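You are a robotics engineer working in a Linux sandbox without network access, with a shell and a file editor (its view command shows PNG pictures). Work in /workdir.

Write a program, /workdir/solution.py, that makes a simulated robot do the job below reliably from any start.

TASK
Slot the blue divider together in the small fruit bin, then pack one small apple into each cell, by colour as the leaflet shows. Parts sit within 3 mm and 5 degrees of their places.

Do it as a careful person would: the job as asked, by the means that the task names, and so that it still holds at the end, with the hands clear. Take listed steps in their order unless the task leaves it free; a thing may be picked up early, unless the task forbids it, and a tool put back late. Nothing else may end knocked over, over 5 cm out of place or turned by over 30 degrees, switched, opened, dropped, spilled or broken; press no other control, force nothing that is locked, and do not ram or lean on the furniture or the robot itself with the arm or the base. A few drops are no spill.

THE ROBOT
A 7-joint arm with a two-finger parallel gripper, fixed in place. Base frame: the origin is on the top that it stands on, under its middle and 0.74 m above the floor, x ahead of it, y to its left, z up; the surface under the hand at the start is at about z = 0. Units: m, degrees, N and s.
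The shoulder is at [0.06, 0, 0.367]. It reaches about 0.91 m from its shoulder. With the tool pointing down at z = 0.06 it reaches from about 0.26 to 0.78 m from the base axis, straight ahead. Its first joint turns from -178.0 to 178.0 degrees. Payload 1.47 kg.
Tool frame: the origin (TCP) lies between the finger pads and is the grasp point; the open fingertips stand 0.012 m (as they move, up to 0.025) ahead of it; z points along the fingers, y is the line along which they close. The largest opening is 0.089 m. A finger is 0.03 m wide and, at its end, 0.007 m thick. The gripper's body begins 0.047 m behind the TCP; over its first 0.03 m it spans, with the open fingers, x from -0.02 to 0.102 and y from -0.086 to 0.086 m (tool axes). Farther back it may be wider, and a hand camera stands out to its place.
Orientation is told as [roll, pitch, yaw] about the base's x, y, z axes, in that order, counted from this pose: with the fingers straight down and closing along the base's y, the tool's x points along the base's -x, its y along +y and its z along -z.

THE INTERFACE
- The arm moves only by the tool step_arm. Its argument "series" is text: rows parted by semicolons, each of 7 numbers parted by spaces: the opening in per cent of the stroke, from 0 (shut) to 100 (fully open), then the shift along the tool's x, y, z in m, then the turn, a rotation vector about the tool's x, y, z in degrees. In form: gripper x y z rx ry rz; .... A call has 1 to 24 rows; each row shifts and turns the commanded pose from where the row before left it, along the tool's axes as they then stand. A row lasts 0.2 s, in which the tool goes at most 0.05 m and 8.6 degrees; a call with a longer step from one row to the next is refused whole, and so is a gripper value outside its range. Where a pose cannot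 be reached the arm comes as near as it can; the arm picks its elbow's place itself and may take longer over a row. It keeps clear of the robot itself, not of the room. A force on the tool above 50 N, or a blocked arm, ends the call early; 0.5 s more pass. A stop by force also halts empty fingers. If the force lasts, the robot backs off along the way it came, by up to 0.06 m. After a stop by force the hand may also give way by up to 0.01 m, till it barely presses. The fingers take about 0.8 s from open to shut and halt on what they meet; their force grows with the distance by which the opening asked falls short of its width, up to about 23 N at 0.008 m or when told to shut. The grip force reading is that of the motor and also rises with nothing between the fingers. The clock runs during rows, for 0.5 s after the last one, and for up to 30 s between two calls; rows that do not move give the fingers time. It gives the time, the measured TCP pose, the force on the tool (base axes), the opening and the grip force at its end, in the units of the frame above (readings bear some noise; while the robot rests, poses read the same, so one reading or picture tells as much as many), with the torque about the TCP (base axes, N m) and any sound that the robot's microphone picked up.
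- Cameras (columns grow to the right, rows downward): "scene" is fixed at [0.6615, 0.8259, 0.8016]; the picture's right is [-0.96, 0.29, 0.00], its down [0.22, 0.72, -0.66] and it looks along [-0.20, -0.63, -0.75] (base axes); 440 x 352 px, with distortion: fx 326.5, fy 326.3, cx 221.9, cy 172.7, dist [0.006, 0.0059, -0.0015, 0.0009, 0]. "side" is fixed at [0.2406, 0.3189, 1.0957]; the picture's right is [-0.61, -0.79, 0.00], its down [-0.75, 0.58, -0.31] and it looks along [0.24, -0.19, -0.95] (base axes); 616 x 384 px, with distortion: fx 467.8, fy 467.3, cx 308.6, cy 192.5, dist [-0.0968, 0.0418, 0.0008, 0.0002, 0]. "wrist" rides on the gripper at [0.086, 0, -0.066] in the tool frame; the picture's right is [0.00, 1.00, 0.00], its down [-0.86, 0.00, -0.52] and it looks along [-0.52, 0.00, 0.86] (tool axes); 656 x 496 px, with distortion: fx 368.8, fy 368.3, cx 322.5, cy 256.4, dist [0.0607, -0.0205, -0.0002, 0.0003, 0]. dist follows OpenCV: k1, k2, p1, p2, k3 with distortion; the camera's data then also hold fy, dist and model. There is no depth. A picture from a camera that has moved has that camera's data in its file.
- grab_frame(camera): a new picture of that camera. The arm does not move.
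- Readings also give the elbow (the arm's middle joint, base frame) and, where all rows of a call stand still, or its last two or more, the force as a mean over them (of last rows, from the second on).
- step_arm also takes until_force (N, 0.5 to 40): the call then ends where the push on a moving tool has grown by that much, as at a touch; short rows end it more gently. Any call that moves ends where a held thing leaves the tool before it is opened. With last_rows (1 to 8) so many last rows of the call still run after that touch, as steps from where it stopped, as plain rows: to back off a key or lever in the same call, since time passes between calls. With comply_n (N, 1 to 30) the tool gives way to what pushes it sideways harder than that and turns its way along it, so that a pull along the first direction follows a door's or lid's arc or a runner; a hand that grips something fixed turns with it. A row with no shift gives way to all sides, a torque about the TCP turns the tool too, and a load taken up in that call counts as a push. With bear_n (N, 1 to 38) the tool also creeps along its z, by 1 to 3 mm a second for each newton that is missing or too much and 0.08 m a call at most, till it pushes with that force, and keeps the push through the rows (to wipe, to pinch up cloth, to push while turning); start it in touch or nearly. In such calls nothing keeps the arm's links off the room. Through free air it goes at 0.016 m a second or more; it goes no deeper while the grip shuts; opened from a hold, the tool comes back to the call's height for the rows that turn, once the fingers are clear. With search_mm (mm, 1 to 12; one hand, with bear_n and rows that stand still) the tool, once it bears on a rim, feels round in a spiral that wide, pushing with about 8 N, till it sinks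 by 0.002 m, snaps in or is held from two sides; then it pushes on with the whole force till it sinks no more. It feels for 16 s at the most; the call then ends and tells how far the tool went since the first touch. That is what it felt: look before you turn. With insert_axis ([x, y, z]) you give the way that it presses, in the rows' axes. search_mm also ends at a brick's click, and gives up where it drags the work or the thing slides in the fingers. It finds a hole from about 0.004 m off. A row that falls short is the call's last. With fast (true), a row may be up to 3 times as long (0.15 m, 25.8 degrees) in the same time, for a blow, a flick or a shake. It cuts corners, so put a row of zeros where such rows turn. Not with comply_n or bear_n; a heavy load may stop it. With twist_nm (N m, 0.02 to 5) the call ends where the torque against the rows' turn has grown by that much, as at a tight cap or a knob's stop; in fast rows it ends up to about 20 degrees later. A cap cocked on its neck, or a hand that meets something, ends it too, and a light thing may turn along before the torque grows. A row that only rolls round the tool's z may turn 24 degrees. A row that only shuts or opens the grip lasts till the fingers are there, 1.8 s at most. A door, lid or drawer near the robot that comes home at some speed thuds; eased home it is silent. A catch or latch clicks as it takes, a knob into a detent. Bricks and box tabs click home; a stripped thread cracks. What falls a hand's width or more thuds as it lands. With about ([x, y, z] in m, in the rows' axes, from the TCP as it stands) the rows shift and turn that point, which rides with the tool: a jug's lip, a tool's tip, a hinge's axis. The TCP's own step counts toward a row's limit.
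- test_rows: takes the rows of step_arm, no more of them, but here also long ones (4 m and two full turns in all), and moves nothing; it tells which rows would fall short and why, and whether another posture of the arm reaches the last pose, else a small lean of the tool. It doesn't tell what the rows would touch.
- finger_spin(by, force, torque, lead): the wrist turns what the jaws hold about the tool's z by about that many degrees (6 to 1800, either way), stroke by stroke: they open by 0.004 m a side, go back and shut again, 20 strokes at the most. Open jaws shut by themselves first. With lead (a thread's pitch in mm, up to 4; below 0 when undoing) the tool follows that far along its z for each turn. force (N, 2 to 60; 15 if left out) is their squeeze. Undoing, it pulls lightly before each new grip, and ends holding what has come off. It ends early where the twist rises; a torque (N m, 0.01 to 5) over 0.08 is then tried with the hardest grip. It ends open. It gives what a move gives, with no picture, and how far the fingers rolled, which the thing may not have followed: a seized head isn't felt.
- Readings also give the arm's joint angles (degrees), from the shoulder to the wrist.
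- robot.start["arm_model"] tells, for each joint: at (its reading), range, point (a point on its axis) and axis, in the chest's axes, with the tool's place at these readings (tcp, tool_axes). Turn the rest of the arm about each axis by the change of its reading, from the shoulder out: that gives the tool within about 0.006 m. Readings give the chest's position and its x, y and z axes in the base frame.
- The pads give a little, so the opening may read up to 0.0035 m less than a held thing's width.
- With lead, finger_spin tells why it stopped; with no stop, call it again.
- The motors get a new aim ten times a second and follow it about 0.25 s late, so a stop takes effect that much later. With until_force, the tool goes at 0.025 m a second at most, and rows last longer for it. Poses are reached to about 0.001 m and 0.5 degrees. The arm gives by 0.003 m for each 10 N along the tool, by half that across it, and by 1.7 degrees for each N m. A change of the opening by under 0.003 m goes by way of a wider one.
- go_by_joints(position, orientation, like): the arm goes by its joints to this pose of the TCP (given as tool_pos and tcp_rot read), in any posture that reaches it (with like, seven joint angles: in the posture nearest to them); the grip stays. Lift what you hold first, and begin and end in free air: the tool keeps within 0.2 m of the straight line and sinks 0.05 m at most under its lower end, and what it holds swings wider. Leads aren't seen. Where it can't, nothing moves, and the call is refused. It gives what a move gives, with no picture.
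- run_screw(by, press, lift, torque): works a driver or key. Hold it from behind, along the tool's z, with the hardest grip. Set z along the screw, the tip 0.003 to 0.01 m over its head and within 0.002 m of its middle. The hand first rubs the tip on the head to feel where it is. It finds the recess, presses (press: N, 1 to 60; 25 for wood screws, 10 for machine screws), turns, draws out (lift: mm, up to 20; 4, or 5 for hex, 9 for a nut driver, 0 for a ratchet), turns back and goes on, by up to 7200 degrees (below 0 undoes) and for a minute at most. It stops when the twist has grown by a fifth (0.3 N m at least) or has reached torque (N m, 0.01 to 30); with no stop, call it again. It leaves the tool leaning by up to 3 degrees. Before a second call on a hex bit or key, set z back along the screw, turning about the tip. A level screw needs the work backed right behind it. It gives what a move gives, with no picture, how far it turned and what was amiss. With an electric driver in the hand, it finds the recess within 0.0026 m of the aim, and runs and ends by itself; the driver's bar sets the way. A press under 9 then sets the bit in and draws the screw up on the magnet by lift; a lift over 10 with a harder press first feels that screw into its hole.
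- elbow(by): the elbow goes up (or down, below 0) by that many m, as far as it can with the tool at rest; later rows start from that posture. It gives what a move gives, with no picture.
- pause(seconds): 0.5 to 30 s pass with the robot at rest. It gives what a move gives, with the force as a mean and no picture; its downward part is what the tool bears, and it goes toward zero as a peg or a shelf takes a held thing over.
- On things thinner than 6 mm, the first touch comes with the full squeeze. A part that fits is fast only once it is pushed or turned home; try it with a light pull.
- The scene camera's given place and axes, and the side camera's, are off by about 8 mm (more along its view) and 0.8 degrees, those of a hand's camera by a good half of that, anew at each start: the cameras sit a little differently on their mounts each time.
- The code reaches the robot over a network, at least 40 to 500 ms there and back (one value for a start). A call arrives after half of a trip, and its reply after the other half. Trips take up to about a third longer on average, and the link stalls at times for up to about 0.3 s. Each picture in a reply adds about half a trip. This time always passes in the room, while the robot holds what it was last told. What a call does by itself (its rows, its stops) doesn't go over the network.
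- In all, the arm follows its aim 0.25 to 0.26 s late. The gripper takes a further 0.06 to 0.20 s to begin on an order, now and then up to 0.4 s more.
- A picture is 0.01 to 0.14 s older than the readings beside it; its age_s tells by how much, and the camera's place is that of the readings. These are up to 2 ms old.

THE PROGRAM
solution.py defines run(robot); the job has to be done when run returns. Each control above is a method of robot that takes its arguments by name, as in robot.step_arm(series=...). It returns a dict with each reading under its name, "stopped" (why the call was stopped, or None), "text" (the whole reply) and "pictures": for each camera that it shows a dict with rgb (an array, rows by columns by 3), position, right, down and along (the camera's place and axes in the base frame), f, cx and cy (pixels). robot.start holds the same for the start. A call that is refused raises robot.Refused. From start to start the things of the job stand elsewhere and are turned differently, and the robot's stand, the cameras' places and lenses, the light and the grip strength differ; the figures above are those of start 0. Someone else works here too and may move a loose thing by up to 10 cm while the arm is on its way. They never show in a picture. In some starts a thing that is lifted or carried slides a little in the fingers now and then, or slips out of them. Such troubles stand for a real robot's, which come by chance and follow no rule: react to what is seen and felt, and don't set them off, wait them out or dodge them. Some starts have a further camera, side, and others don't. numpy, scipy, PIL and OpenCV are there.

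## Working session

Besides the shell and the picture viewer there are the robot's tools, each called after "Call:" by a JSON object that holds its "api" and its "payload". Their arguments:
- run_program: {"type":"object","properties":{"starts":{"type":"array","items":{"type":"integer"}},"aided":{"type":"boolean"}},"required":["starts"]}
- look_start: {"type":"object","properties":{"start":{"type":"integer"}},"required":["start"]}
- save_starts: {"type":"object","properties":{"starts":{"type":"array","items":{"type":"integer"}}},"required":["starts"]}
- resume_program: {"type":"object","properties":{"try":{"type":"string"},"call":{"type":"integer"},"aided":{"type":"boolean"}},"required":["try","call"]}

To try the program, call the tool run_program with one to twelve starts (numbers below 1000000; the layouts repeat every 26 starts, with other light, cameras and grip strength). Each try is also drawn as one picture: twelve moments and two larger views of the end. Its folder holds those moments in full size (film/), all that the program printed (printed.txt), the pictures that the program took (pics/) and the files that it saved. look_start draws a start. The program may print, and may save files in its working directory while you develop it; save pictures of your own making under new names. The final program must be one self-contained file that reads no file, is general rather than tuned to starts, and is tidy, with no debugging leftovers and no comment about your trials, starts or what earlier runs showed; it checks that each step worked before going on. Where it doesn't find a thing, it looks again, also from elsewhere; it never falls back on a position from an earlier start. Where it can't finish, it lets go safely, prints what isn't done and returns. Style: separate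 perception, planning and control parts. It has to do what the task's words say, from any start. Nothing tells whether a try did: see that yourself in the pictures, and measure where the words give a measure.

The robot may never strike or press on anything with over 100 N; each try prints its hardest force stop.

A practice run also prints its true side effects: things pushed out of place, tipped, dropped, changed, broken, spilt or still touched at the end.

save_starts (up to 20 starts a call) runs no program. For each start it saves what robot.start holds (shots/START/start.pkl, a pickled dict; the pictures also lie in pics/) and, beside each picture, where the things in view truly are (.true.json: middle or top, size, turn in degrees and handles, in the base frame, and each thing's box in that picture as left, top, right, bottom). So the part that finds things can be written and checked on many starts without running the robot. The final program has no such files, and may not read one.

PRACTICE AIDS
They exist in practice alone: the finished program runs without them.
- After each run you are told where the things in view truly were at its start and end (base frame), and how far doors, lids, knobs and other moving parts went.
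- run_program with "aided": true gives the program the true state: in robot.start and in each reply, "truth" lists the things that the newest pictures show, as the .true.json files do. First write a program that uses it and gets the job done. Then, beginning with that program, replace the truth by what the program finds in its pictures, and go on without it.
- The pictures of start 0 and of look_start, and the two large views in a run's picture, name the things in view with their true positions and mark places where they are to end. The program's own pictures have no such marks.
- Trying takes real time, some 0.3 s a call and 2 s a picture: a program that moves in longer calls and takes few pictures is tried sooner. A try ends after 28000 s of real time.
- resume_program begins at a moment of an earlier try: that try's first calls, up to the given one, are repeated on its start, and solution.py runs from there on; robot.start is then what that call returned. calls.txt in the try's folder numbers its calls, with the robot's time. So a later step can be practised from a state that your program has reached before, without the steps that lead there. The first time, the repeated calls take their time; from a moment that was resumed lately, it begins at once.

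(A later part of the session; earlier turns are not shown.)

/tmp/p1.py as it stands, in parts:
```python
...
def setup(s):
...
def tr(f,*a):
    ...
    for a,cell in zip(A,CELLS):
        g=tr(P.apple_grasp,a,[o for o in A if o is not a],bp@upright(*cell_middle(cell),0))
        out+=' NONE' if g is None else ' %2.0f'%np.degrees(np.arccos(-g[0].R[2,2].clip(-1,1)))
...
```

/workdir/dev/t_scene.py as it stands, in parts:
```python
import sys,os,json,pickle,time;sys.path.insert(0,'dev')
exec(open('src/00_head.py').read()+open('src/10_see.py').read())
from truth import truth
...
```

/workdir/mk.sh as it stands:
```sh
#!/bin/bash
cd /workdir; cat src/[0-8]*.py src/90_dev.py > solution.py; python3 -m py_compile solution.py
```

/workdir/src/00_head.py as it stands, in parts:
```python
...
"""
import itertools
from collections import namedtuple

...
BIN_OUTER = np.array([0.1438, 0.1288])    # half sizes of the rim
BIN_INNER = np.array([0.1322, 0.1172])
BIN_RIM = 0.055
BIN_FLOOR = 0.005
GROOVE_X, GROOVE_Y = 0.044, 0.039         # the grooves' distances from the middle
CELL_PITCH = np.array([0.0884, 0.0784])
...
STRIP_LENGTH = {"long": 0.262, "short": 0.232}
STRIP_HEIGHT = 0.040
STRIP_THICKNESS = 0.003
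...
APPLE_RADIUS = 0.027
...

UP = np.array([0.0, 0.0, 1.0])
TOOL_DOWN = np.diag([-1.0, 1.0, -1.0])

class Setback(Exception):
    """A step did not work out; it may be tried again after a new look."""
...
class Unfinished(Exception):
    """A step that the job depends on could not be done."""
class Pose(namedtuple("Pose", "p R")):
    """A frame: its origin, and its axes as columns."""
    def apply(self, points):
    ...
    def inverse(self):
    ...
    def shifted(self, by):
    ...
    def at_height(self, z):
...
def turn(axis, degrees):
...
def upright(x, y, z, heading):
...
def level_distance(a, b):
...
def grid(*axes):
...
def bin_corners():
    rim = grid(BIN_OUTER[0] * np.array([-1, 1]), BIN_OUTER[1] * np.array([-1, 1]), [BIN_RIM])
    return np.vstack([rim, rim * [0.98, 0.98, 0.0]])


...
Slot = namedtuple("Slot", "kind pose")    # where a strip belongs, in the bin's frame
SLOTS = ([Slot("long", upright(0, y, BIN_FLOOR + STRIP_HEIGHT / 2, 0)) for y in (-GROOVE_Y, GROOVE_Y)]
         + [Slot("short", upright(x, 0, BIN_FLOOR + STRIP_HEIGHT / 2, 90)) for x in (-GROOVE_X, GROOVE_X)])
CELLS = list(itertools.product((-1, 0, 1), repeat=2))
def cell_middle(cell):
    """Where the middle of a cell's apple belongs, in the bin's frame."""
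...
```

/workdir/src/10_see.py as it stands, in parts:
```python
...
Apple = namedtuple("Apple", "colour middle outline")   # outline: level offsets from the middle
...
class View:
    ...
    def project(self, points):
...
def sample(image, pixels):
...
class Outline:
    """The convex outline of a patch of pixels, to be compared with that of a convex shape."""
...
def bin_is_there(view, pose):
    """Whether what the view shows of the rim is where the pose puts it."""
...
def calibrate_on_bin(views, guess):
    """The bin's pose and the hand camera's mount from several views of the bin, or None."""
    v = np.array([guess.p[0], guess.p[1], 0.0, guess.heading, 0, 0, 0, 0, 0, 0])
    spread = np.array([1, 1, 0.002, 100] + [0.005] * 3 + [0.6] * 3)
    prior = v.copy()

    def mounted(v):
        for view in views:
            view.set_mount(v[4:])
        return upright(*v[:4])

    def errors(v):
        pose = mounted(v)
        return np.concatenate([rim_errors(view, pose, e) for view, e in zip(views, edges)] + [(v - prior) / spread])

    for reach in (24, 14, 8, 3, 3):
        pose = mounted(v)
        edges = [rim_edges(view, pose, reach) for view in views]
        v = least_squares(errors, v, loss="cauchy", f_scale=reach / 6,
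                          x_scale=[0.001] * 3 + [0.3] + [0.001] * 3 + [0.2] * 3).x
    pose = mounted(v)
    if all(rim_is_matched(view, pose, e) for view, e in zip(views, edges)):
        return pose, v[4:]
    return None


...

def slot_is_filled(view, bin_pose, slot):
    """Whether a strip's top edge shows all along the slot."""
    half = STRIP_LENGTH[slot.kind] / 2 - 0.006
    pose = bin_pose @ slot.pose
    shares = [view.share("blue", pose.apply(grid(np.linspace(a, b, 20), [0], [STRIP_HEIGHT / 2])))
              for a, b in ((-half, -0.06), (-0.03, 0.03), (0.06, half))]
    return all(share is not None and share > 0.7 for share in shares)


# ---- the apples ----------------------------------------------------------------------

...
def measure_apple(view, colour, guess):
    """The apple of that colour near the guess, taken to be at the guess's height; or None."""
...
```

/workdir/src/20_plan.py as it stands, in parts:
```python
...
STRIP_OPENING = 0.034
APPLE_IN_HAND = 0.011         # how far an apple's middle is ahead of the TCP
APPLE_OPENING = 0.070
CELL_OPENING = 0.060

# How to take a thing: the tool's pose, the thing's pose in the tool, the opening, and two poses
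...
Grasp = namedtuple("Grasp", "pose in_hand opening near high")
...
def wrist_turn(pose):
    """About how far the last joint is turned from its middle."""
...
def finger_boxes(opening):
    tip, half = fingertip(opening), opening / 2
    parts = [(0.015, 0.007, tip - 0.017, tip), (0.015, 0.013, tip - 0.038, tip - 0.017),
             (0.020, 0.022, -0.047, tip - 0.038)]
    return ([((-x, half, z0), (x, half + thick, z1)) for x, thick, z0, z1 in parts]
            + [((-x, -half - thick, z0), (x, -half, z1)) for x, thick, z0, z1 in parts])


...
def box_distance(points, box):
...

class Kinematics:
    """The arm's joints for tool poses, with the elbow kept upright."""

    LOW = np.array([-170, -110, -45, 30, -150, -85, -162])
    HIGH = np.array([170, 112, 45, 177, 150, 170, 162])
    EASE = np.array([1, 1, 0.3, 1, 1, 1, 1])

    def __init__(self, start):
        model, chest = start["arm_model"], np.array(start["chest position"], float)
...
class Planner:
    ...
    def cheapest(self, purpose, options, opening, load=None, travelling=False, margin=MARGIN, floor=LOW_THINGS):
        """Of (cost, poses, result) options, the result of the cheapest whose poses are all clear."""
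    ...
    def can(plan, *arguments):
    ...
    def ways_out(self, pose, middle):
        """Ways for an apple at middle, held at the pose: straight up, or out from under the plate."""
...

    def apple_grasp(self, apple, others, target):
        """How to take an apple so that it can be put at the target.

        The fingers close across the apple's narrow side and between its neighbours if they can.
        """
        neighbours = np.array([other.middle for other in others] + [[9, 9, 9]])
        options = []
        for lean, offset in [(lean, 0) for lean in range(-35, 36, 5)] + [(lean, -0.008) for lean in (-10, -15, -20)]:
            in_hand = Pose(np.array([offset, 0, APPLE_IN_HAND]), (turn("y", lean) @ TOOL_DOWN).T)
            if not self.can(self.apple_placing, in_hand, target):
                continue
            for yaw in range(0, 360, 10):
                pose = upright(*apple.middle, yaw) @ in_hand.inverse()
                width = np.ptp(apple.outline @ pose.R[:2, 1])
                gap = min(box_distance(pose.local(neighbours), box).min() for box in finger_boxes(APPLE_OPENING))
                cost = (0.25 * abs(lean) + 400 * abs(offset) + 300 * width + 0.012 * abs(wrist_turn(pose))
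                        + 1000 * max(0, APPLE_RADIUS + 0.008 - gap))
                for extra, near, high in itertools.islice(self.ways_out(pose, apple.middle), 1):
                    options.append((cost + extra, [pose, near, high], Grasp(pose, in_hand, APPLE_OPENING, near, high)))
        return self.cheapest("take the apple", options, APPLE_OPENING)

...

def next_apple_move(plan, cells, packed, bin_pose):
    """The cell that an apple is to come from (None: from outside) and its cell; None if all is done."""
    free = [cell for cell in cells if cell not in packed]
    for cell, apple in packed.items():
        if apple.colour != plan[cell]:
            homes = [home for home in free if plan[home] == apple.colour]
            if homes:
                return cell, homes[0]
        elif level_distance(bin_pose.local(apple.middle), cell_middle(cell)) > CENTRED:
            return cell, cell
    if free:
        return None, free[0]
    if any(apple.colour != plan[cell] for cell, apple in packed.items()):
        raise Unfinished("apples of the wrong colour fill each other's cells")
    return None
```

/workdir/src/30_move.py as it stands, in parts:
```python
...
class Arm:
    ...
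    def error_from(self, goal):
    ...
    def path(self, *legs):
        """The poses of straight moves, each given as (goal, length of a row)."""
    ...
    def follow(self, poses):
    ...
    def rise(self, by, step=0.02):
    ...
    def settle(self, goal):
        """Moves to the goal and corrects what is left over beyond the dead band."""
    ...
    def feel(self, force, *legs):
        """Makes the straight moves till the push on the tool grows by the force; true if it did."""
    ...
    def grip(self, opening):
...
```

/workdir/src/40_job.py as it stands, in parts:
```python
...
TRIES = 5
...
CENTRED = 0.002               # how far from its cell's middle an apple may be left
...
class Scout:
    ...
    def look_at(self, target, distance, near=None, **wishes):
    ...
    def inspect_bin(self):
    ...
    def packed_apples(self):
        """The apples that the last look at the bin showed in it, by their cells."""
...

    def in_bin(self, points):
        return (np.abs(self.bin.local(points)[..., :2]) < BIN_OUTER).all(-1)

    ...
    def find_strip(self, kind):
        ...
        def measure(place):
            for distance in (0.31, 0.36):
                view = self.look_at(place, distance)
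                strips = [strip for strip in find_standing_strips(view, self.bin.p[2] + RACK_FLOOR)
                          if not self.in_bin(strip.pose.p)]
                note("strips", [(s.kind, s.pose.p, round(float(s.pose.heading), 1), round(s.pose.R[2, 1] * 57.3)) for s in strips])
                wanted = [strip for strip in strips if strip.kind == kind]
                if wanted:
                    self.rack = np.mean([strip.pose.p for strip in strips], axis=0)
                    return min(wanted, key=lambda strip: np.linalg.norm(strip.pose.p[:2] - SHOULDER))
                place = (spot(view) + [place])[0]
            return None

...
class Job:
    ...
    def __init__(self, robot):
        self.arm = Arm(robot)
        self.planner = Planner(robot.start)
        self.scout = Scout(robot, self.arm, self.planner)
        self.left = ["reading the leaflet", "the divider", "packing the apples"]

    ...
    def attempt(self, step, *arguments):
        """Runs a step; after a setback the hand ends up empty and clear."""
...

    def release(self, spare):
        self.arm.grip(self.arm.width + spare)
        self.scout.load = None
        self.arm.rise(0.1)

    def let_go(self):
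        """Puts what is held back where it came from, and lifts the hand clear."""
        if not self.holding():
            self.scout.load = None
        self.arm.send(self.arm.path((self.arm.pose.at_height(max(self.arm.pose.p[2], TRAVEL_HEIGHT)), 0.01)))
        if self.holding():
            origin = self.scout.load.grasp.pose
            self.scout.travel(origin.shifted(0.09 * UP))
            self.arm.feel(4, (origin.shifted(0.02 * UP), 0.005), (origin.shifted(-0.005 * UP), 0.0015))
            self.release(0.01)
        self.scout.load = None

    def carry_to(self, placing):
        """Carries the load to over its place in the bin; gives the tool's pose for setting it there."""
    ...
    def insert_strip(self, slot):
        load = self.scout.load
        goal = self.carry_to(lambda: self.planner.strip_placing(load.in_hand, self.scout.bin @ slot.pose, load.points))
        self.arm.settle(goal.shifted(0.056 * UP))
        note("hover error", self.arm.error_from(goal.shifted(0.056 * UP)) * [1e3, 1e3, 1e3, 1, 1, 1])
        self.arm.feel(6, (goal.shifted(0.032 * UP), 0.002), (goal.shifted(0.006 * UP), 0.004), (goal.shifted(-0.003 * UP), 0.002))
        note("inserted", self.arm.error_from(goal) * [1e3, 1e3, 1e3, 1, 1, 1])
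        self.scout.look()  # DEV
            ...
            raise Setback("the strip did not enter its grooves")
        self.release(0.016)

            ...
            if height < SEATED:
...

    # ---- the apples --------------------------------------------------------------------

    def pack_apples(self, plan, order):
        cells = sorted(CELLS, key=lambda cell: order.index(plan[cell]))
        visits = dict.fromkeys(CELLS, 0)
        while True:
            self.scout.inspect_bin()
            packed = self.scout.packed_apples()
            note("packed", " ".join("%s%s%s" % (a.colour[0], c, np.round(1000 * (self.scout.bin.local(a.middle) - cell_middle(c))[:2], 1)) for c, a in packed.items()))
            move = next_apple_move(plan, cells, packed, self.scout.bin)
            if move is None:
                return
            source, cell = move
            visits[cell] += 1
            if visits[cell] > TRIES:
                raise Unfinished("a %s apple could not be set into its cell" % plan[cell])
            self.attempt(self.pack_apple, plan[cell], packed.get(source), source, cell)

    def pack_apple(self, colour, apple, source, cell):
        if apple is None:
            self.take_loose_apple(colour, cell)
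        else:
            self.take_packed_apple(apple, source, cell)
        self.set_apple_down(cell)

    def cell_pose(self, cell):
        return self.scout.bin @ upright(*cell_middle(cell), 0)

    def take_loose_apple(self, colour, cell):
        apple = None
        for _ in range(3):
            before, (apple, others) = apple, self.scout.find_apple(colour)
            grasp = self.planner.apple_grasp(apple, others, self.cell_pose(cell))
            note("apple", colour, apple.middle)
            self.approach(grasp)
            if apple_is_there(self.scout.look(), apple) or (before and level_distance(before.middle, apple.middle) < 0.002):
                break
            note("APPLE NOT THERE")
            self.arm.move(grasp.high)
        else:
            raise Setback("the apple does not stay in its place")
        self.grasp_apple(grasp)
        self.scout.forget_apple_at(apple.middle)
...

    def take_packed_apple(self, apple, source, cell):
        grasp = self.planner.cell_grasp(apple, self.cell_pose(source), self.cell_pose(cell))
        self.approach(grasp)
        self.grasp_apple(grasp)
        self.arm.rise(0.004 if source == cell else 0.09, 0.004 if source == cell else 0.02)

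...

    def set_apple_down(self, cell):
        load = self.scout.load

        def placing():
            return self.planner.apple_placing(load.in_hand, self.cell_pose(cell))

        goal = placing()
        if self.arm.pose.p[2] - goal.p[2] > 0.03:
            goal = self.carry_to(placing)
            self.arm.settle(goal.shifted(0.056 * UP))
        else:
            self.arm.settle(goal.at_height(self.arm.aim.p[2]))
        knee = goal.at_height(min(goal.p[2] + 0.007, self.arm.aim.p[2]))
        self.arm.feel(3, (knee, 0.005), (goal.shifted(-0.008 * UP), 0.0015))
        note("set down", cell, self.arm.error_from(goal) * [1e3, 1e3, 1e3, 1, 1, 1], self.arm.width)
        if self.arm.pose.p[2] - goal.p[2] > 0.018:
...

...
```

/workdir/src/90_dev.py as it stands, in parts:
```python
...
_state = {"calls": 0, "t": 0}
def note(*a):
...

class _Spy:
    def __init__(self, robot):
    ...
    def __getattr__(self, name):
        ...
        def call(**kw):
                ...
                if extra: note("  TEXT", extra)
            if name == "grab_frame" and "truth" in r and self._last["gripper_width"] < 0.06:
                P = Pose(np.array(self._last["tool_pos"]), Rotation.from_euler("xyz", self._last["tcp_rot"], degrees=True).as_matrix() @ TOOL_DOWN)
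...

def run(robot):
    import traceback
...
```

```bash
cd /workdir && python3 - <<'E'
def rep(a,b):
    global s
    assert a in s,a
    s=s.replace(a,b)
s=open('src/00_head.py').read()
rep('''GROOVE_X, GROOVE_Y = 0.044, 0.039         # the grooves' distances from the middle''','''GROOVES = np.array([0.044, 0.039])        # their distances from the middle''')
rep('for y in (-GROOVE_Y, GROOVE_Y)]','for y in GROOVES[1] * SIDES]')
rep('for x in (-GROOVE_X, GROOVE_X)])','for x in GROOVES[0] * SIDES])')
rep('''UP = np.array([0.0, 0.0, 1.0])
''','''SIDES = np.array([-1, 1])
UP = np.array([0.0, 0.0, 1.0])
''')
rep('BIN_OUTER[0] * np.array([-1, 1]), BIN_OUTER[1] * np.array([-1, 1])','BIN_OUTER[0] * SIDES, BIN_OUTER[1] * SIDES')
open('src/00_head.py','w').write(s)

s=open('src/10_see.py').read()
rep('spread = np.array([1, 1, 0.002, 100]','spread = np.array([1, 1, 0.0002, 100]')
a=s.index('def slot_is_filled'); b=s.index('# ---- the apples')
s=s[:a]+'''def slot_is_filled(view, bin_pose, slot):
    """Whether a strip's top edge shows, blue against the orange, all along the slot."""
    half = STRIP_LENGTH[slot.kind] / 2 - 0.006
    along = np.concatenate([np.linspace(a, b, 20) for a, b in ((-half, -0.06), (-0.03, 0.03), (0.06, half))])
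    pixels = view.project((bin_pose @ slot.pose).apply(grid(along, np.linspace(-0.002, 0.002, 5), [STRIP_HEIGHT / 2])))
    blue = (sample(view.rgb[..., 2] - view.rgb[..., 0], pixels) > 0).reshape(3, 20, 5).any(-1)
    return blue.mean(1).min() > 0.7


'''+s[b:]
open('src/10_see.py','w').write(s)

s=open('src/20_plan.py').read()
rep('''APPLE_IN_HAND = 0.011 ''','''APPLE_IN_HAND = 0.013 ''')
rep('''CELL_OPENING = 0.060
''','''CELL_OPENING = 0.058
''')
rep('''    parts = [(0.015, 0.007, tip - 0.017, tip), (0.015, 0.013, tip - 0.038, tip - 0.017),
             (0.020, 0.022, -0.047, tip - 0.038)]
''','''    parts = [(0.015, 0.0066, tip - 0.042, tip),                   # plate
             (0.0075, 0.0137, tip - 0.042, tip - 0.0085),         # rib on its back
             (0.018, 0.020, -0.047, tip - 0.042)]                 # knuckle
''')
rep('''class Kinematics:''','''@functools.lru_cache
def finger_edges(opening):
    return np.vstack([grid(*np.array([low, high]).T[:2], np.linspace(low[2], high[2], 12))
                      for low, high in finger_boxes(opening)])


def finger_room(pose, opening, cell):
    """How far the fingers keep from the walls of a cell, with the tool's pose in the bin's frame."""
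    points, gaps = pose.apply(finger_edges(opening)), []
    for axis, side in itertools.product((0, 1), SIDES):
        if cell[axis] == side:
            wall, top = BIN_INNER[axis], BIN_RIM
        else:
            wall, top = (2 * side * cell[axis] + 1) * GROOVES[axis] - STRIP_THICKNESS / 2, BIN_FLOOR + STRIP_HEIGHT
        gaps.append(np.maximum(wall - side * points[:, axis], points[:, 2] - top).min())
    return min(gaps)


def apple_hold(lean, offset=0.0):
    """The pose in the tool of an upright apple that is held with the tool leaning."""
    return Pose(np.array([offset, 0, APPLE_IN_HAND + 0.0001 * abs(lean)]), (turn("y", lean) @ TOOL_DOWN).T)


class Kinematics:''')
a=s.index('    def apple_grasp'); b=s.index('def next_apple_move')
s=s[:a]+'''    def apple_grasp(self, apple, others, bin_pose, cell):
        """How to take an apple so that it can be set into the cell.

        The fingers close across the apple's narrow side and between its neighbours if they can.
        """
        neighbours = np.array([other.middle for other in others] + [[9, 9, 9]])
        holds = [(lean, 0) for lean in range(-35, 36, 5)] + [(lean, -0.008) for lean in (-10, -15, -20)]
        options = []
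        for lean, offset in holds:
            in_hand = apple_hold(lean, offset)
            if not self.can(self.apple_placing, in_hand, bin_pose, cell):
                continue
            for yaw in range(0, 360, 10):
                pose = upright(*apple.middle, yaw) @ in_hand.inverse()
                width = np.ptp(apple.outline @ pose.R[:2, 1])
                gap = min(box_distance(pose.local(neighbours), box).min() for box in finger_boxes(APPLE_OPENING))
                cost = (0.25 * abs(lean) + 400 * abs(offset) + 300 * width + 0.012 * abs(wrist_turn(pose))
                        + 1000 * max(0, APPLE_RADIUS + 0.008 - gap))
                for extra, near, high in itertools.islice(self.ways_out(pose, apple.middle), 1):
                    options.append((cost + extra, [pose, near, high], Grasp(pose, in_hand, APPLE_OPENING, near, high)))
        return self.cheapest("take the apple", options, APPLE_OPENING)

    def cell_grasp(self, apple, bin_pose, source, cell):
        """How to take an apple that lies in the source cell, so that it can be set into the cell.

        The fingers come down between it and the walls, and draw it to their middle as they close.
        """
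        place, options = bin_pose.local(apple.middle), []
        for lean in range(-15, 16, 5):
            if not self.can(self.apple_placing, apple_hold(lean), bin_pose, cell):
                continue
            for yaw, share in itertools.product(range(0, 360, 10), (0, 0.4, 0.7, 1)):
                local = upright(*(place + share * (cell_middle(source) - place)), yaw) @ apple_hold(lean).inverse()
                offset, aside, _ = local.local(place)
                spare = finger_room(local, CELL_OPENING, source)
                needed = np.abs(apple.outline @ (bin_pose @ local).R[:2, 1]).max() + abs(aside) - CELL_OPENING / 2
                wider = np.clip((spare + needed) / 2, None, spare - 0.001)
                if wider > -0.002 and abs(offset) < 0.009:
                    pose = bin_pose @ local
                    grasp = Grasp(pose, apple_hold(lean, offset), CELL_OPENING + 2 * wider,
                                  pose.shifted(0.05 * UP), pose.shifted(0.1 * UP))
                    cost = 1000 * (needed - spare) + 200 * abs(offset) + 0.2 * abs(lean) + 0.005 * abs(wrist_turn(pose))
                    options.append((cost, [pose, grasp.high], grasp))
        return self.cheapest("take the apple again", options, APPLE_OPENING)

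    def apple_placing(self, in_hand, bin_pose, cell):
        """The tool's pose that sets the held apple into the cell, and how wide the fingers may open there."""
        options = []
        for yaw in range(0, 360, 5):
            local = upright(*cell_middle(cell), yaw) @ in_hand.inverse()
            spare = finger_room(local, CELL_OPENING, cell)
            if spare > -0.001:
                pose = bin_pose @ local
                options.append((0.01 * abs(wrist_turn(pose)) - 1000 * spare, [pose, pose.shifted(0.11 * UP)],
                                (pose, CELL_OPENING + 2 * spare)))
        return self.cheapest("put the apple in", options, CELL_OPENING)


'''+s[b:]
rep('''def next_apple_move(plan, cells, packed, bin_pose):''','''def next_apple_move(plan, cells, packed):''')
rep('''        elif level_distance(bin_pose.local(apple.middle), cell_middle(cell)) > CENTRED:
            return cell, cell
''','')
open('src/20_plan.py','w').write(s)

s=open('src/00_head.py').read()
rep('import itertools\n','import functools\nimport itertools\n')
open('src/00_head.py','w').write(s)

s=open('src/40_job.py').read()
rep('for distance in (0.31, 0.36):','for distance in (0.34, 0.40):')
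rep('''    def in_bin(self''','''    def packed_apple(self, apple):
        """A packed apple, measured from right above."""
        view = self.look_at(apple.middle, 0.2)
        return measure_apple(view, apple.colour, apple.middle) if bin_is_there(view, self.bin) else None

    def in_bin(self''')
rep('''    def release(self, spare):
        self.arm.grip(self.arm.width + spare)
        self.scout.load = None
        self.arm.rise(0.1)
''','''    def release(self, opening):
        self.arm.grip(opening)
        self.scout.load = None
        self.arm.follow(self.arm.path((self.arm.aim.shifted(0.04 * UP), 0.008), (self.arm.aim.shifted(0.1 * UP), 0.02)))
''')
rep('self.release(0.01)','self.release(self.arm.width + 0.01)')
rep('self.release(0.016)','self.release(0.018)')
a=s.index('    def pack_apples'); b=s.index('    def take_loose_apple')
s=s[:a]+'''    def pack_apples(self, plan, order):
        cells = sorted(CELLS, key=lambda cell: order.index(plan[cell]))
        visits, nudges = dict.fromkeys(CELLS, 0), dict.fromkeys(CELLS, 0)
        while True:
            self.scout.inspect_bin()
            packed = self.scout.packed_apples()
            note("packed", " ".join("%s%s%s" % (a.colour[0], c, np.round(1000 * (self.scout.bin.local(a.middle) - cell_middle(c))[:2], 1)) for c, a in packed.items()))
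            astray = self.apple_off_middle({cell: apple for cell, apple in packed.items()
                                            if apple.colour == plan[cell] and nudges[cell] < TRIES})
            if astray:
                cell, apple = astray
                nudges[cell] += 1
                self.attempt(self.pack_apple, apple.colour, apple, cell, cell)
                continue
            move = next_apple_move(plan, cells, packed)
            if move is None:
                return
            source, cell = move
            visits[cell] += 1
            if visits[cell] > TRIES:
                raise Unfinished("a %s apple could not be set into its cell" % plan[cell])
            self.attempt(self.pack_apple, plan[cell], packed.get(source), source, cell)

    def apple_off_middle(self, packed):
        """A cell whose apple a close look shows to be off its middle, and that apple; or None."""
        def miss(cell, apple):
            return level_distance(self.scout.bin.local(apple.middle), cell_middle(cell))

        for cell, apple in packed.items():
            place = self.scout.bin.local(apple.middle)
            if cell in self.centred and level_distance(place, self.centred[cell]) < CENTRED:
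                continue
            apple = self.scout.packed_apple(apple) or apple
            note("close", cell, 1000 * (self.scout.bin.local(apple.middle) - cell_middle(cell))[:2], "apple-truth", _truth_offset(apple.middle))
            if miss(cell, apple) > CENTRED:
                return cell, apple
            self.centred[cell] = place
        return None

    def pack_apple(self, colour, apple, source, cell):
        self.centred.pop(cell, None)
        if apple is None:
            self.take_loose_apple(colour, cell)
        else:
            self.take_packed_apple(apple, source, cell)
        self.set_apple_down(cell)

'''+s[b:]
rep('''        self.left = [''','''        self.centred = {}
        self.left = [''')
rep('self.planner.apple_grasp(apple, others, self.cell_pose(cell))','self.planner.apple_grasp(apple, others, self.scout.bin, cell)')
rep('self.planner.cell_grasp(apple, self.cell_pose(source), self.cell_pose(cell))','self.planner.cell_grasp(apple, self.scout.bin, source, cell)')
rep('''        self.arm.rise(0.004 if source == cell else 0.09, 0.004 if source == cell else 0.02)''','''        self.arm.rise(0.1, 0.01)''')
a=s.index('    def set_apple_down'); b=s.index('def run(robot)')
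s=s[:a]+'''    def set_apple_down(self, cell):
        load = self.scout.load
        self.carry_to(lambda: self.planner.apple_placing(load.in_hand, self.scout.bin, cell)[0])
        goal, widest = self.planner.apple_placing(load.in_hand, self.scout.bin, cell)
        self.arm.settle(goal.shifted(0.056 * UP))
        self.arm.feel(2, (goal.shifted(0.006 * UP), 0.005), (goal.shifted(-0.008 * UP), 0.001))
        note("set down", cell, self.arm.error_from(goal) * [1e3, 1e3, 1e3, 1, 1, 1], self.arm.width, "widest", widest, "wrist", wrist_turn(goal))
        if self.arm.pose.p[2] - goal.p[2] > 0.010:
            raise Setback("the apple met something above the cell's floor")
        self.arm.settle(goal.at_height(self.arm.pose.p[2] + 0.0003))
        note("settled", self.arm.error_from(goal) * [1e3, 1e3, 1e3, 1, 1, 1])
        self.release(max(min(load.width + 0.008, widest - 0.002), load.width + 0.003))


'''+s[b:]
open('src/40_job.py','w').write(s)

s=open('src/90_dev.py').read()
rep('''            if name == "grab_frame" and "truth" in r and''','''            if "truth" in r: _state["truth"] = r["truth"]
            if name == "grab_frame" and "truth" in r and''')
rep('''class _Spy:''','''def _truth_offset(p):
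    d = [p - t["centre"] for t in _state.get("truth", []) if t["name"] == "small apple"]
    return 1000 * min(d, key=np.linalg.norm) if d else None


class _Spy:''')
open('src/90_dev.py','w').write(s)
E
cat > /tmp/p5.py <<'E'
import sys; sys.path.insert(0,'/tmp'); sys.path.insert(0,'/workdir')
from p1 import *
P,bp,T=setup(18)
for lean in (0,5,10,15,20,25,30,35,-10,-15):
    o=[]
    for c in CELLS:
        r=tr(P.apple_placing,apple_hold(lean),bp,c); o.append('   none ' if r is None else '%4.1f@%3.0f'%(r[1]*1000,(bp.inverse()@r[0]).heading%180))
    print(lean,' '.join(o))
for e in ((2.5,0),(0,3),(5,4),(10,0),(0,10),(14,9)):
    t=time.time(); a=Apple('red',bp.apply(cell_middle((0,0))+np.array([*e,0])/1000),0.027*Outline.DIRECTIONS)
    g=tr(P.cell_grasp,a,bp,(0,0),(0,0)); print(e,g and (g.opening,g.pose.local(a.middle)*1000,finger_room(bp.inverse()@g.pose,g.opening,(0,0))),time.time()-t)
print([t['size'] for t in T if t['name']=='small apple'])
E
python3 /tmp/p5.py; sed -i 's/bp@upright(\*cell_middle(cell),0))/bp,cell)/' /tmp/p1.py;  python3 /tmp/p1.py "[4,5,6,10,13,18,23,25]"
```

```text
0 65.2@ 55 65.2@ 55 65.2@ 55 65.1@ 50 64.4@ 55 65.1@ 50 65.2@ 55 65.2@ 55 65.2@ 55
5 64.3@ 55 64.3@ 55 64.3@ 55 63.4@ 50 62.9@ 55 63.1@ 50 63.7@ 55 63.7@ 55 63.7@ 55
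10 62.1@ 55 62.1@ 55 62.1@ 55 61.3@ 55 61.3@ 55 61.3@ 55 62.1@ 55 62.1@ 55 62.1@ 55
15 59.3@ 55 59.6@ 55 60.5@125 59.3@ 55 59.7@ 55 59.7@ 55 59.3@ 55 59.9@ 55 60.5@ 55
20 58.4@ 90 58.4@ 90 58.4@ 90 57.6@ 90 57.6@ 55 58.1@ 55 58.4@ 90 58.4@ 90 58.4@ 55
25    none  58.4@ 90 58.4@ 90 57.6@ 90 57.6@ 90 56.1@ 55 58.4@ 90 58.4@ 90 58.4@ 90
30    none     none     none     none  57.6@ 90 57.6@ 90    none     none     none 
35    none     none     none     none     none     none     none     none     none 
-10 62.1@ 55 62.1@ 55 62.1@ 55 61.3@ 55 61.3@ 55 61.3@ 55 62.1@ 55 62.1@ 55 62.1@ 55
-15 60.5@ 55 59.9@ 55 59.3@ 55 59.7@ 55 59.7@ 55 59.3@ 55 59.6@ 55 59.6@ 55 59.3@ 55
(2.5, 0) (np.float64(0.05845254753568619), array([ 0.,  0., 13.]), np.float64(0.0022956594436907424)) 0.32590174674987793
(0, 3) (np.float64(0.057754267587920044), array([ 0.,  0., 13.]), np.float64(0.0018771205141016462)) 0.32768797874450684
(5, 4) (np.float64(0.06036871855473887), array([ 6.2781,  1.2591, 13.    ]), np.float64(0.002364802979464141)) 0.3199319839477539
(10, 0) (np.float64(0.055937990412341175), array([ 3.0642,  2.5712, 13.    ]), np.float64(0.0007587906993125823)) 0.31934309005737305
(0, 10) (np.float64(0.055619948034998375), array([ 0.,  0., 13.]), np.float64(0.0009282326517987063)) 0.32469820976257324
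(14, 9) (np.float64(0.05685218889674904), array([-1.4732, 11.5568, 13.    ]), np.float64(0.0007949938260897252)) 0.3171999454498291
[[0.052, 0.056, 0.052], [0.053, 0.054, 0.049], [0.053, 0.054, 0.049], [0.051, 0.055, 0.05], [0.052, 0.056, 0.052], [0.053, 0.054, 0.049], [0.052, 0.056, 0.052], [0.053, 0.054, 0.049], [0.052, 0.056, 0.052]]
 4 (  0,  0, 0) (  6,  8, 0) (  0,  0, 0) (  0,  0, 0) | 15  5  0  5  0  0  0  0  5 2.0 4.1 s
 5 (  0,  0, 0) (  0,  0, 0) (  0,  0, 0) (  0,  0, 0) |  0  0  5  0  0 15  0 10 25 1.9 4.6 s
 6 (  0,  0, 0)p10 (  0,  0, 0) ( -6, -0, 0)p10 (  0,  0, 0) | 10  0  0  5  0  0  0  0  0 2.0 4.2 s
10 (  0,  0, 0) (  0,  0, 0) (  0,  0, 0) (  0,  0, 0)p10 | 10 15  5  0  0  0  0  0  5 2.0 4.3 s
13 (  0,  0, 0) (  0,  0, 0) (  0,  0, 0) (  0,  0, 0) | 15 10  0  0  0  0  0  0  0 2.1 4.5 s
18 (  0,  0, 0) (  0,  0, 0) (  0,  0, 0) (  0,  0, 0) |  0  0  0  0  0 10  0  5 25 2.0 4.5 s
23 (  0,  0, 0) (  0,  0, 0) (  0,  0, 0) (  0,  0, 0)p10 | 10  0  0  5  0  0  5  0  0 1.8 4.0 s
25 (  0,  0, 0) (  0,  0, 0) (  0,  0, 0) (  0,  0, 0) |  0  0  0  0  0 25  0  0 15 2.0 4.6 s
```

```bash
cd /workdir && ./mk.sh && python3 dev/mock.py 4
```

```text
Stopped, because a long strip was not found. Not done: the divider, packing the apples.
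4 ok 60
```

Call:
{"api": "run_program", "payload": {"starts": [4,18,26,27,31,39], "aided": true}}

```text
start 4: the program ran to its end; ended at 578 s after 323 calls; force stops 0; side effects: none; picture: runs/016_start4/film.png
truly, at the start (base frame, m): small fruit bin middle [0.392, 0.023, 0.028], turned 123.0 degrees; long divider strip middle [0.768, 0.261, 0.03], turned -58.0 degrees; short divider strip middle [0.722, 0.233, 0.03], turned -58.0 degrees; long divider strip middle [0.676, 0.204, 0.03], turned -58.0 degrees; short divider strip middle [0.63, 0.176, 0.03], turned -58.0 degrees; small apple middle [0.137, -0.133, 0.03], turned 67.0 degrees; small apple middle [0.106, -0.207, 0.029], turned 134.0 degrees; small apple middle [0.075, -0.28, 0.029], turned -159.0 degrees; small apple middle [0.211, -0.163, 0.029], turned -92.0 degrees; small apple middle [0.179, -0.237, 0.03], turned -25.0 degrees; small apple middle [0.147, -0.311, 0.029], turned 42.0 degrees; small apple middle [0.284, -0.196, 0.03], turned 109.0 degrees; small apple middle [0.254, -0.27, 0.029], turned 176.0 degrees; small apple middle [0.222, -0.342, 0.03], turned -117.0 degrees; apple tray middle [0.179, -0.237, 0.007], turned -113.0 degrees; packing leaflet middle [0.619, -0.215, 0.133], turned -132.0 degrees
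truly, at the end (base frame, m): small fruit bin middle [0.392, 0.023, 0.028], turned 123.0 degrees; long divider strip middle [0.425, 0.044, 0.025], turned -57.0 degrees; short divider strip middle [0.416, -0.014, 0.025], turned 33.0 degrees; long divider strip middle [0.359, 0.002, 0.025], turned -57.0 degrees; short divider strip middle [0.369, 0.06, 0.025], turned 33.0 degrees; small apple middle [0.137, -0.133, 0.03], turned 67.0 degrees; small apple middle [0.41, 0.14, 0.03], turned -89.0 degrees; small apple middle [0.506, -0.007, 0.03], turned -51.0 degrees; small apple middle [0.217, -0.164, 0.029], turned -84.0 degrees; small apple middle [0.179, -0.237, 0.03], turned -25.0 degrees; small apple middle [0.374, -0.096, 0.03], turned 115.0 degrees; small apple middle [0.346, 0.097, 0.031], turned 146.0 degrees; small apple middle [0.279, 0.056, 0.03], turned -119.0 degrees; small apple middle [0.222, -0.342, 0.03], turned -117.0 degrees; packing leaflet middle [0.619, -0.215, 0.133], turned -132.0 degrees; apple tray middle [0.18, -0.238, 0.007], turned -113.0 degrees
Stopped, because a yellow apple could not be set into its cell. Not done: packing the apples.

start 18: the program ran to its end; ended at 577 s after 350 calls; force stops 0; side effects: none; picture: runs/016_start18/film.png
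truly, at the start (base frame, m): small fruit bin middle [0.347, 0.318, 0.028], turned -12.0 degrees; long divider strip middle [-0.059, 0.359, 0.03], turned 84.0 degrees; short divider strip middle [-0.005, 0.353, 0.03], turned 84.0 degrees; long divider strip middle [0.048, 0.347, 0.03], turned 84.0 degrees; short divider strip middle [0.102, 0.341, 0.03], turned 84.0 degrees; small apple middle [0.588, 0.235, 0.03], turned 171.0 degrees; small apple middle [0.668, 0.223, 0.029], turned -122.0 degrees; small apple middle [0.746, 0.211, 0.029], turned -55.0 degrees; small apple middle [0.599, 0.314, 0.029], turned 12.0 degrees; small apple middle [0.679, 0.301, 0.03], turned 79.0 degrees; small apple middle [0.759, 0.289, 0.029], turned 146.0 degrees; small apple middle [0.613, 0.393, 0.03], turned -147.0 degrees; small apple middle [0.692, 0.382, 0.029], turned -80.0 degrees; small apple middle [0.77, 0.369, 0.03], turned -13.0 degrees
truly, at the end (base frame, m): small fruit bin middle [0.346, 0.318, 0.028], turned -12.0 degrees; long divider strip middle [0.354, 0.356, 0.025], turned -12.0 degrees; short divider strip middle [0.389, 0.309, 0.025], turned 78.0 degrees; long divider strip middle [0.338, 0.28, 0.025], turned -12.0 degrees; short divider strip middle [0.303, 0.327, 0.025], turned 78.0 degrees; small apple middle [0.259, 0.336, 0.031], turned 109.0 degrees; small apple middle [0.244, 0.259, 0.03], turned -178.0 degrees; small apple middle [0.449, 0.377, 0.03], turned -22.0 degrees; small apple middle [0.346, 0.319, 0.03], turned 25.0 degrees; small apple middle [0.363, 0.394, 0.031], turned 97.0 degrees; small apple middle [0.416, 0.222, 0.03], turned 169.0 degrees; small apple middle [0.33, 0.242, 0.031], turned -159.0 degrees; small apple middle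 [0.278, 0.415, 0.03], turned -67.0 degrees; small apple middle [0.432, 0.3, 0.031], turned 35.0 degrees; strip rack middle [0.022, 0.35, 0.012], turned -6.0 degrees; packing leaflet middle [0.397, 0.598, 0.133], turned 1.0 degrees
The divider is in and the apples are packed.

start 26: the program ran to its end; ended at 522 s after 314 calls; force stops 0; side effects: none; picture: runs/016_start26/film.png
truly, at the start (base frame, m): small fruit bin middle [0.56, 0.144, 0.028], turned -45.0 degrees; long divider strip middle [0.739, 0.461, 0.03], turned -53.0 degrees; short divider strip middle [0.696, 0.428, 0.03], turned -53.0 degrees; long divider strip middle [0.653, 0.395, 0.03], turned -53.0 degrees; short divider strip middle [0.61, 0.363, 0.03], turned -53.0 degrees; small apple middle [0.25, -0.051, 0.03], turned 71.0 degrees; small apple middle [0.226, -0.128, 0.029], turned 138.0 degrees; small apple middle [0.201, -0.203, 0.029], turned -155.0 degrees; small apple middle [0.327, -0.076, 0.029], turned -88.0 degrees; small apple middle [0.301, -0.152, 0.03], turned -21.0 degrees; small apple middle [0.275, -0.229, 0.029], turned 46.0 degrees; small apple middle [0.402, -0.103, 0.03], turned 113.0 degrees; small apple middle [0.378, -0.179, 0.029], turned -180.0 degrees; small apple middle [0.352, -0.254, 0.03], turned -113.0 degrees
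truly, at the end (base frame, m): small fruit bin middle [0.56, 0.143, 0.028], turned -45.0 degrees; long divider strip middle [0.588, 0.171, 0.025], turned -45.0 degrees; short divider strip middle [0.528, 0.175, 0.025], turned 45.0 degrees; long divider strip middle [0.533, 0.116, 0.025], turned -45.0 degrees; short divider strip middle [0.592, 0.112, 0.025], turned 45.0 degrees; small apple middle [0.615, 0.198, 0.031], turned 102.0 degrees; small apple middle [0.566, 0.024, 0.03], turned -162.0 degrees; small apple middle [0.443, 0.15, 0.03], turned -84.0 degrees; small apple middle [0.559, 0.144, 0.03], turned -68.0 degrees; small apple middle [0.503, 0.088, 0.031], turned -26.0 degrees; small apple middle [0.552, 0.261, 0.03], turned 101.0 degrees; small apple middle [0.622, 0.081, 0.031], turned 133.0 degrees; small apple middle [0.678, 0.137, 0.03], turned -110.0 degrees; small apple middle [0.497, 0.206, 0.031], turned 7.0 degrees; packing leaflet middle [0.696, -0.165, 0.133], turned -137.0 degrees; strip rack middle [0.699, 0.431, 0.012], turned -143.0 degrees
The divider is in and the apples are packed.

start 27: the program ran to its end; ended at 689 s after 398 calls; force stops 0; side effects: none; picture: runs/016_start27/film.png
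truly, at the start (base frame, m): small fruit bin middle [0.416, -0.265, 0.028], turned -22.0 degrees; long divider strip middle [0.821, -0.338, 0.03], turned -74.0 degrees; short divider strip middle [0.769, -0.353, 0.03], turned -74.0 degrees; long divider strip middle [0.717, -0.368, 0.03], turned -74.0 degrees; short divider strip middle [0.665, -0.383, 0.03], turned -74.0 degrees; small apple middle [0.117, -0.292, 0.03], turned 3.0 degrees; small apple middle [0.037, -0.298, 0.029], turned 70.0 degrees; small apple middle [-0.041, -0.303, 0.029], turned 137.0 degrees; small apple middle [0.123, -0.372, 0.029], turned -156.0 degrees; small apple middle [0.043, -0.376, 0.03], turned -89.0 degrees; small apple middle [-0.038, -0.381, 0.029], turned -22.0 degrees; small apple middle [0.127, -0.452, 0.03], turned 45.0 degrees; small apple middle [0.047, -0.458, 0.029], turned 112.0 degrees; small apple middle [-0.032, -0.462, 0.03], turned 179.0 degrees
truly, at the end (base frame, m): small fruit bin middle [0.415, -0.264, 0.028], turned -22.0 degrees; long divider strip middle [0.401, -0.3, 0.025], turned -22.0 degrees; short divider strip middle [0.374, -0.249, 0.025], turned -112.0 degrees; long divider strip middle [0.43, -0.228, 0.025], turned -22.0 degrees; short divider strip middle [0.456, -0.28, 0.025], turned -112.0 degrees; small apple middle [0.497, -0.296, 0.031], turned -53.0 degrees; small apple middle [0.527, -0.224, 0.03], turned 114.0 degrees; small apple middle [0.361, -0.158, 0.03], turned -75.0 degrees; small apple middle [0.415, -0.263, 0.03], turned -159.0 degrees; small apple middle [0.386, -0.338, 0.031], turned 158.0 degrees; small apple middle [0.304, -0.303, 0.03], turned -85.0 degrees; small apple middle [0.445, -0.193, 0.031], turned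 153.0 degrees; small apple middle [0.468, -0.371, 0.03], turned 91.0 degrees; small apple middle [0.333, -0.231, 0.031], turned -157.0 degrees; packing leaflet middle [0.4, -0.609, 0.133], turned 180.0 degrees; strip rack middle [0.754, -0.356, 0.012], turned -164.0 degrees
The divider is in and the apples are packed.

start 31: the program ran to its end; ended at 404 s after 259 calls; force stops 0; side effects: none; picture: runs/016_start31/film.png
truly, at the start (base frame, m): small fruit bin middle [0.444, -0.044, 0.028], turned -60.0 degrees; long divider strip middle [0.235, 0.299, 0.03], turned 44.0 degrees; short divider strip middle [0.273, 0.26, 0.03], turned 44.0 degrees; long divider strip middle [0.31, 0.221, 0.03], turned 44.0 degrees; short divider strip middle [0.348, 0.182, 0.03], turned 44.0 degrees; small apple middle [0.592, -0.244, 0.03], turned 118.0 degrees; small apple middle [0.63, -0.315, 0.029], turned -175.0 degrees; small apple middle [0.668, -0.384, 0.029], turned -108.0 degrees; small apple middle [0.662, -0.206, 0.029], turned -41.0 degrees; small apple middle [0.7, -0.277, 0.03], turned 26.0 degrees; small apple middle [0.737, -0.348, 0.029], turned 93.0 degrees; small apple middle [0.734, -0.169, 0.03], turned 160.0 degrees; small apple middle [0.772, -0.239, 0.029], turned -133.0 degrees; small apple middle [0.808, -0.31, 0.03], turned -66.0 degrees
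truly, at the end (base frame, m): small fruit bin middle [0.444, -0.045, 0.028], turned -60.0 degrees; long divider strip middle [0.478, -0.026, 0.025], turned -60.0 degrees; short divider strip middle [0.422, -0.007, 0.025], turned 30.0 degrees; long divider strip middle [0.411, -0.065, 0.025], turned -60.0 degrees; short divider strip middle [0.466, -0.083, 0.025], turned 30.0 degrees; small apple middle [0.592, -0.244, 0.03], turned 118.0 degrees; small apple middle [0.333, -0.008, 0.03], turned -151.0 degrees; small apple middle [0.668, -0.384, 0.029], turned -108.0 degrees; small apple middle [0.662, -0.206, 0.029], turned -41.0 degrees; small apple middle [0.7, -0.277, 0.03], turned 26.0 degrees; small apple middle [0.737, -0.348, 0.029], turned 93.0 degrees; small apple middle [0.734, -0.169, 0.03], turned 160.0 degrees; small apple middle [0.469, 0.071, 0.03], turned -119.0 degrees; small apple middle [0.808, -0.31, 0.03], turned -66.0 degrees; strip rack middle [0.294, 0.238, 0.012], turned -46.0 degrees; packing leaflet middle [0.694, 0.145, 0.133], turned -44.0 degrees
Stopped, because a red apple could not be set into its cell. Not done: packing the apples.

start 39: the program ran to its end; ended at 609 s after 357 calls; force stops 0; side effects: none; picture: runs/016_start39/film.png
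truly, at the start (base frame, m): small fruit bin middle [0.389, -0.234, 0.028], turned 179.0 degrees; long divider strip middle [0.753, -0.133, 0.03], turned -83.0 degrees; short divider strip middle [0.699, -0.14, 0.03], turned -83.0 degrees; long divider strip middle [0.646, -0.146, 0.03], turned -83.0 degrees; short divider strip middle [0.592, -0.153, 0.03], turned -83.0 degrees; small apple middle [0.078, -0.172, 0.03], turned 10.0 degrees; small apple middle [-0.001, -0.188, 0.029], turned 77.0 degrees; small apple middle [-0.078, -0.202, 0.029], turned 144.0 degrees; small apple middle [0.093, -0.251, 0.029], turned -149.0 degrees; small apple middle [0.014, -0.265, 0.03], turned -82.0 degrees; small apple middle [-0.065, -0.279, 0.029], turned -15.0 degrees; small apple middle [0.183, -0.378, 0.026], turned -119.0 degrees; small apple middle [0.028, -0.345, 0.029], turned 119.0 degrees; small apple middle [-0.05, -0.359, 0.03], turned -174.0 degrees; packing leaflet middle [0.333, -0.56, 0.133], turned 179.0 degrees; strip rack middle [0.673, -0.143, 0.012], turned -173.0 degrees
truly, at the end (base frame, m): small fruit bin middle [0.389, -0.235, 0.028], turned 179.0 degrees; long divider strip middle [0.388, -0.274, 0.025], turned -2.0 degrees; short divider strip middle [0.345, -0.233, 0.025], turned -91.0 degrees; long divider strip middle [0.39, -0.196, 0.025], turned -2.0 degrees; short divider strip middle [0.432, -0.237, 0.025], turned -91.0 degrees; small apple middle [0.39, -0.157, 0.031], turned 44.0 degrees; small apple middle [0.475, -0.317, 0.03], turned 135.0 degrees; small apple middle [0.298, -0.311, 0.03], turned -59.0 degrees; small apple middle [0.389, -0.236, 0.03], turned -144.0 degrees; small apple middle [0.386, -0.315, 0.031], turned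 12.0 degrees; small apple middle [0.302, -0.155, 0.03], turned -21.0 degrees; small apple middle [0.477, -0.238, 0.031], turned -105.0 degrees; small apple middle [0.479, -0.16, 0.03], turned 118.0 degrees; small apple middle [0.3, -0.233, 0.031], turned 166.0 degrees; strip rack middle [0.672, -0.143, 0.012], turned -173.0 degrees; packing leaflet middle [0.333, -0.56, 0.133], turned 179.0 degrees
The divider is in and the apples are packed.
```

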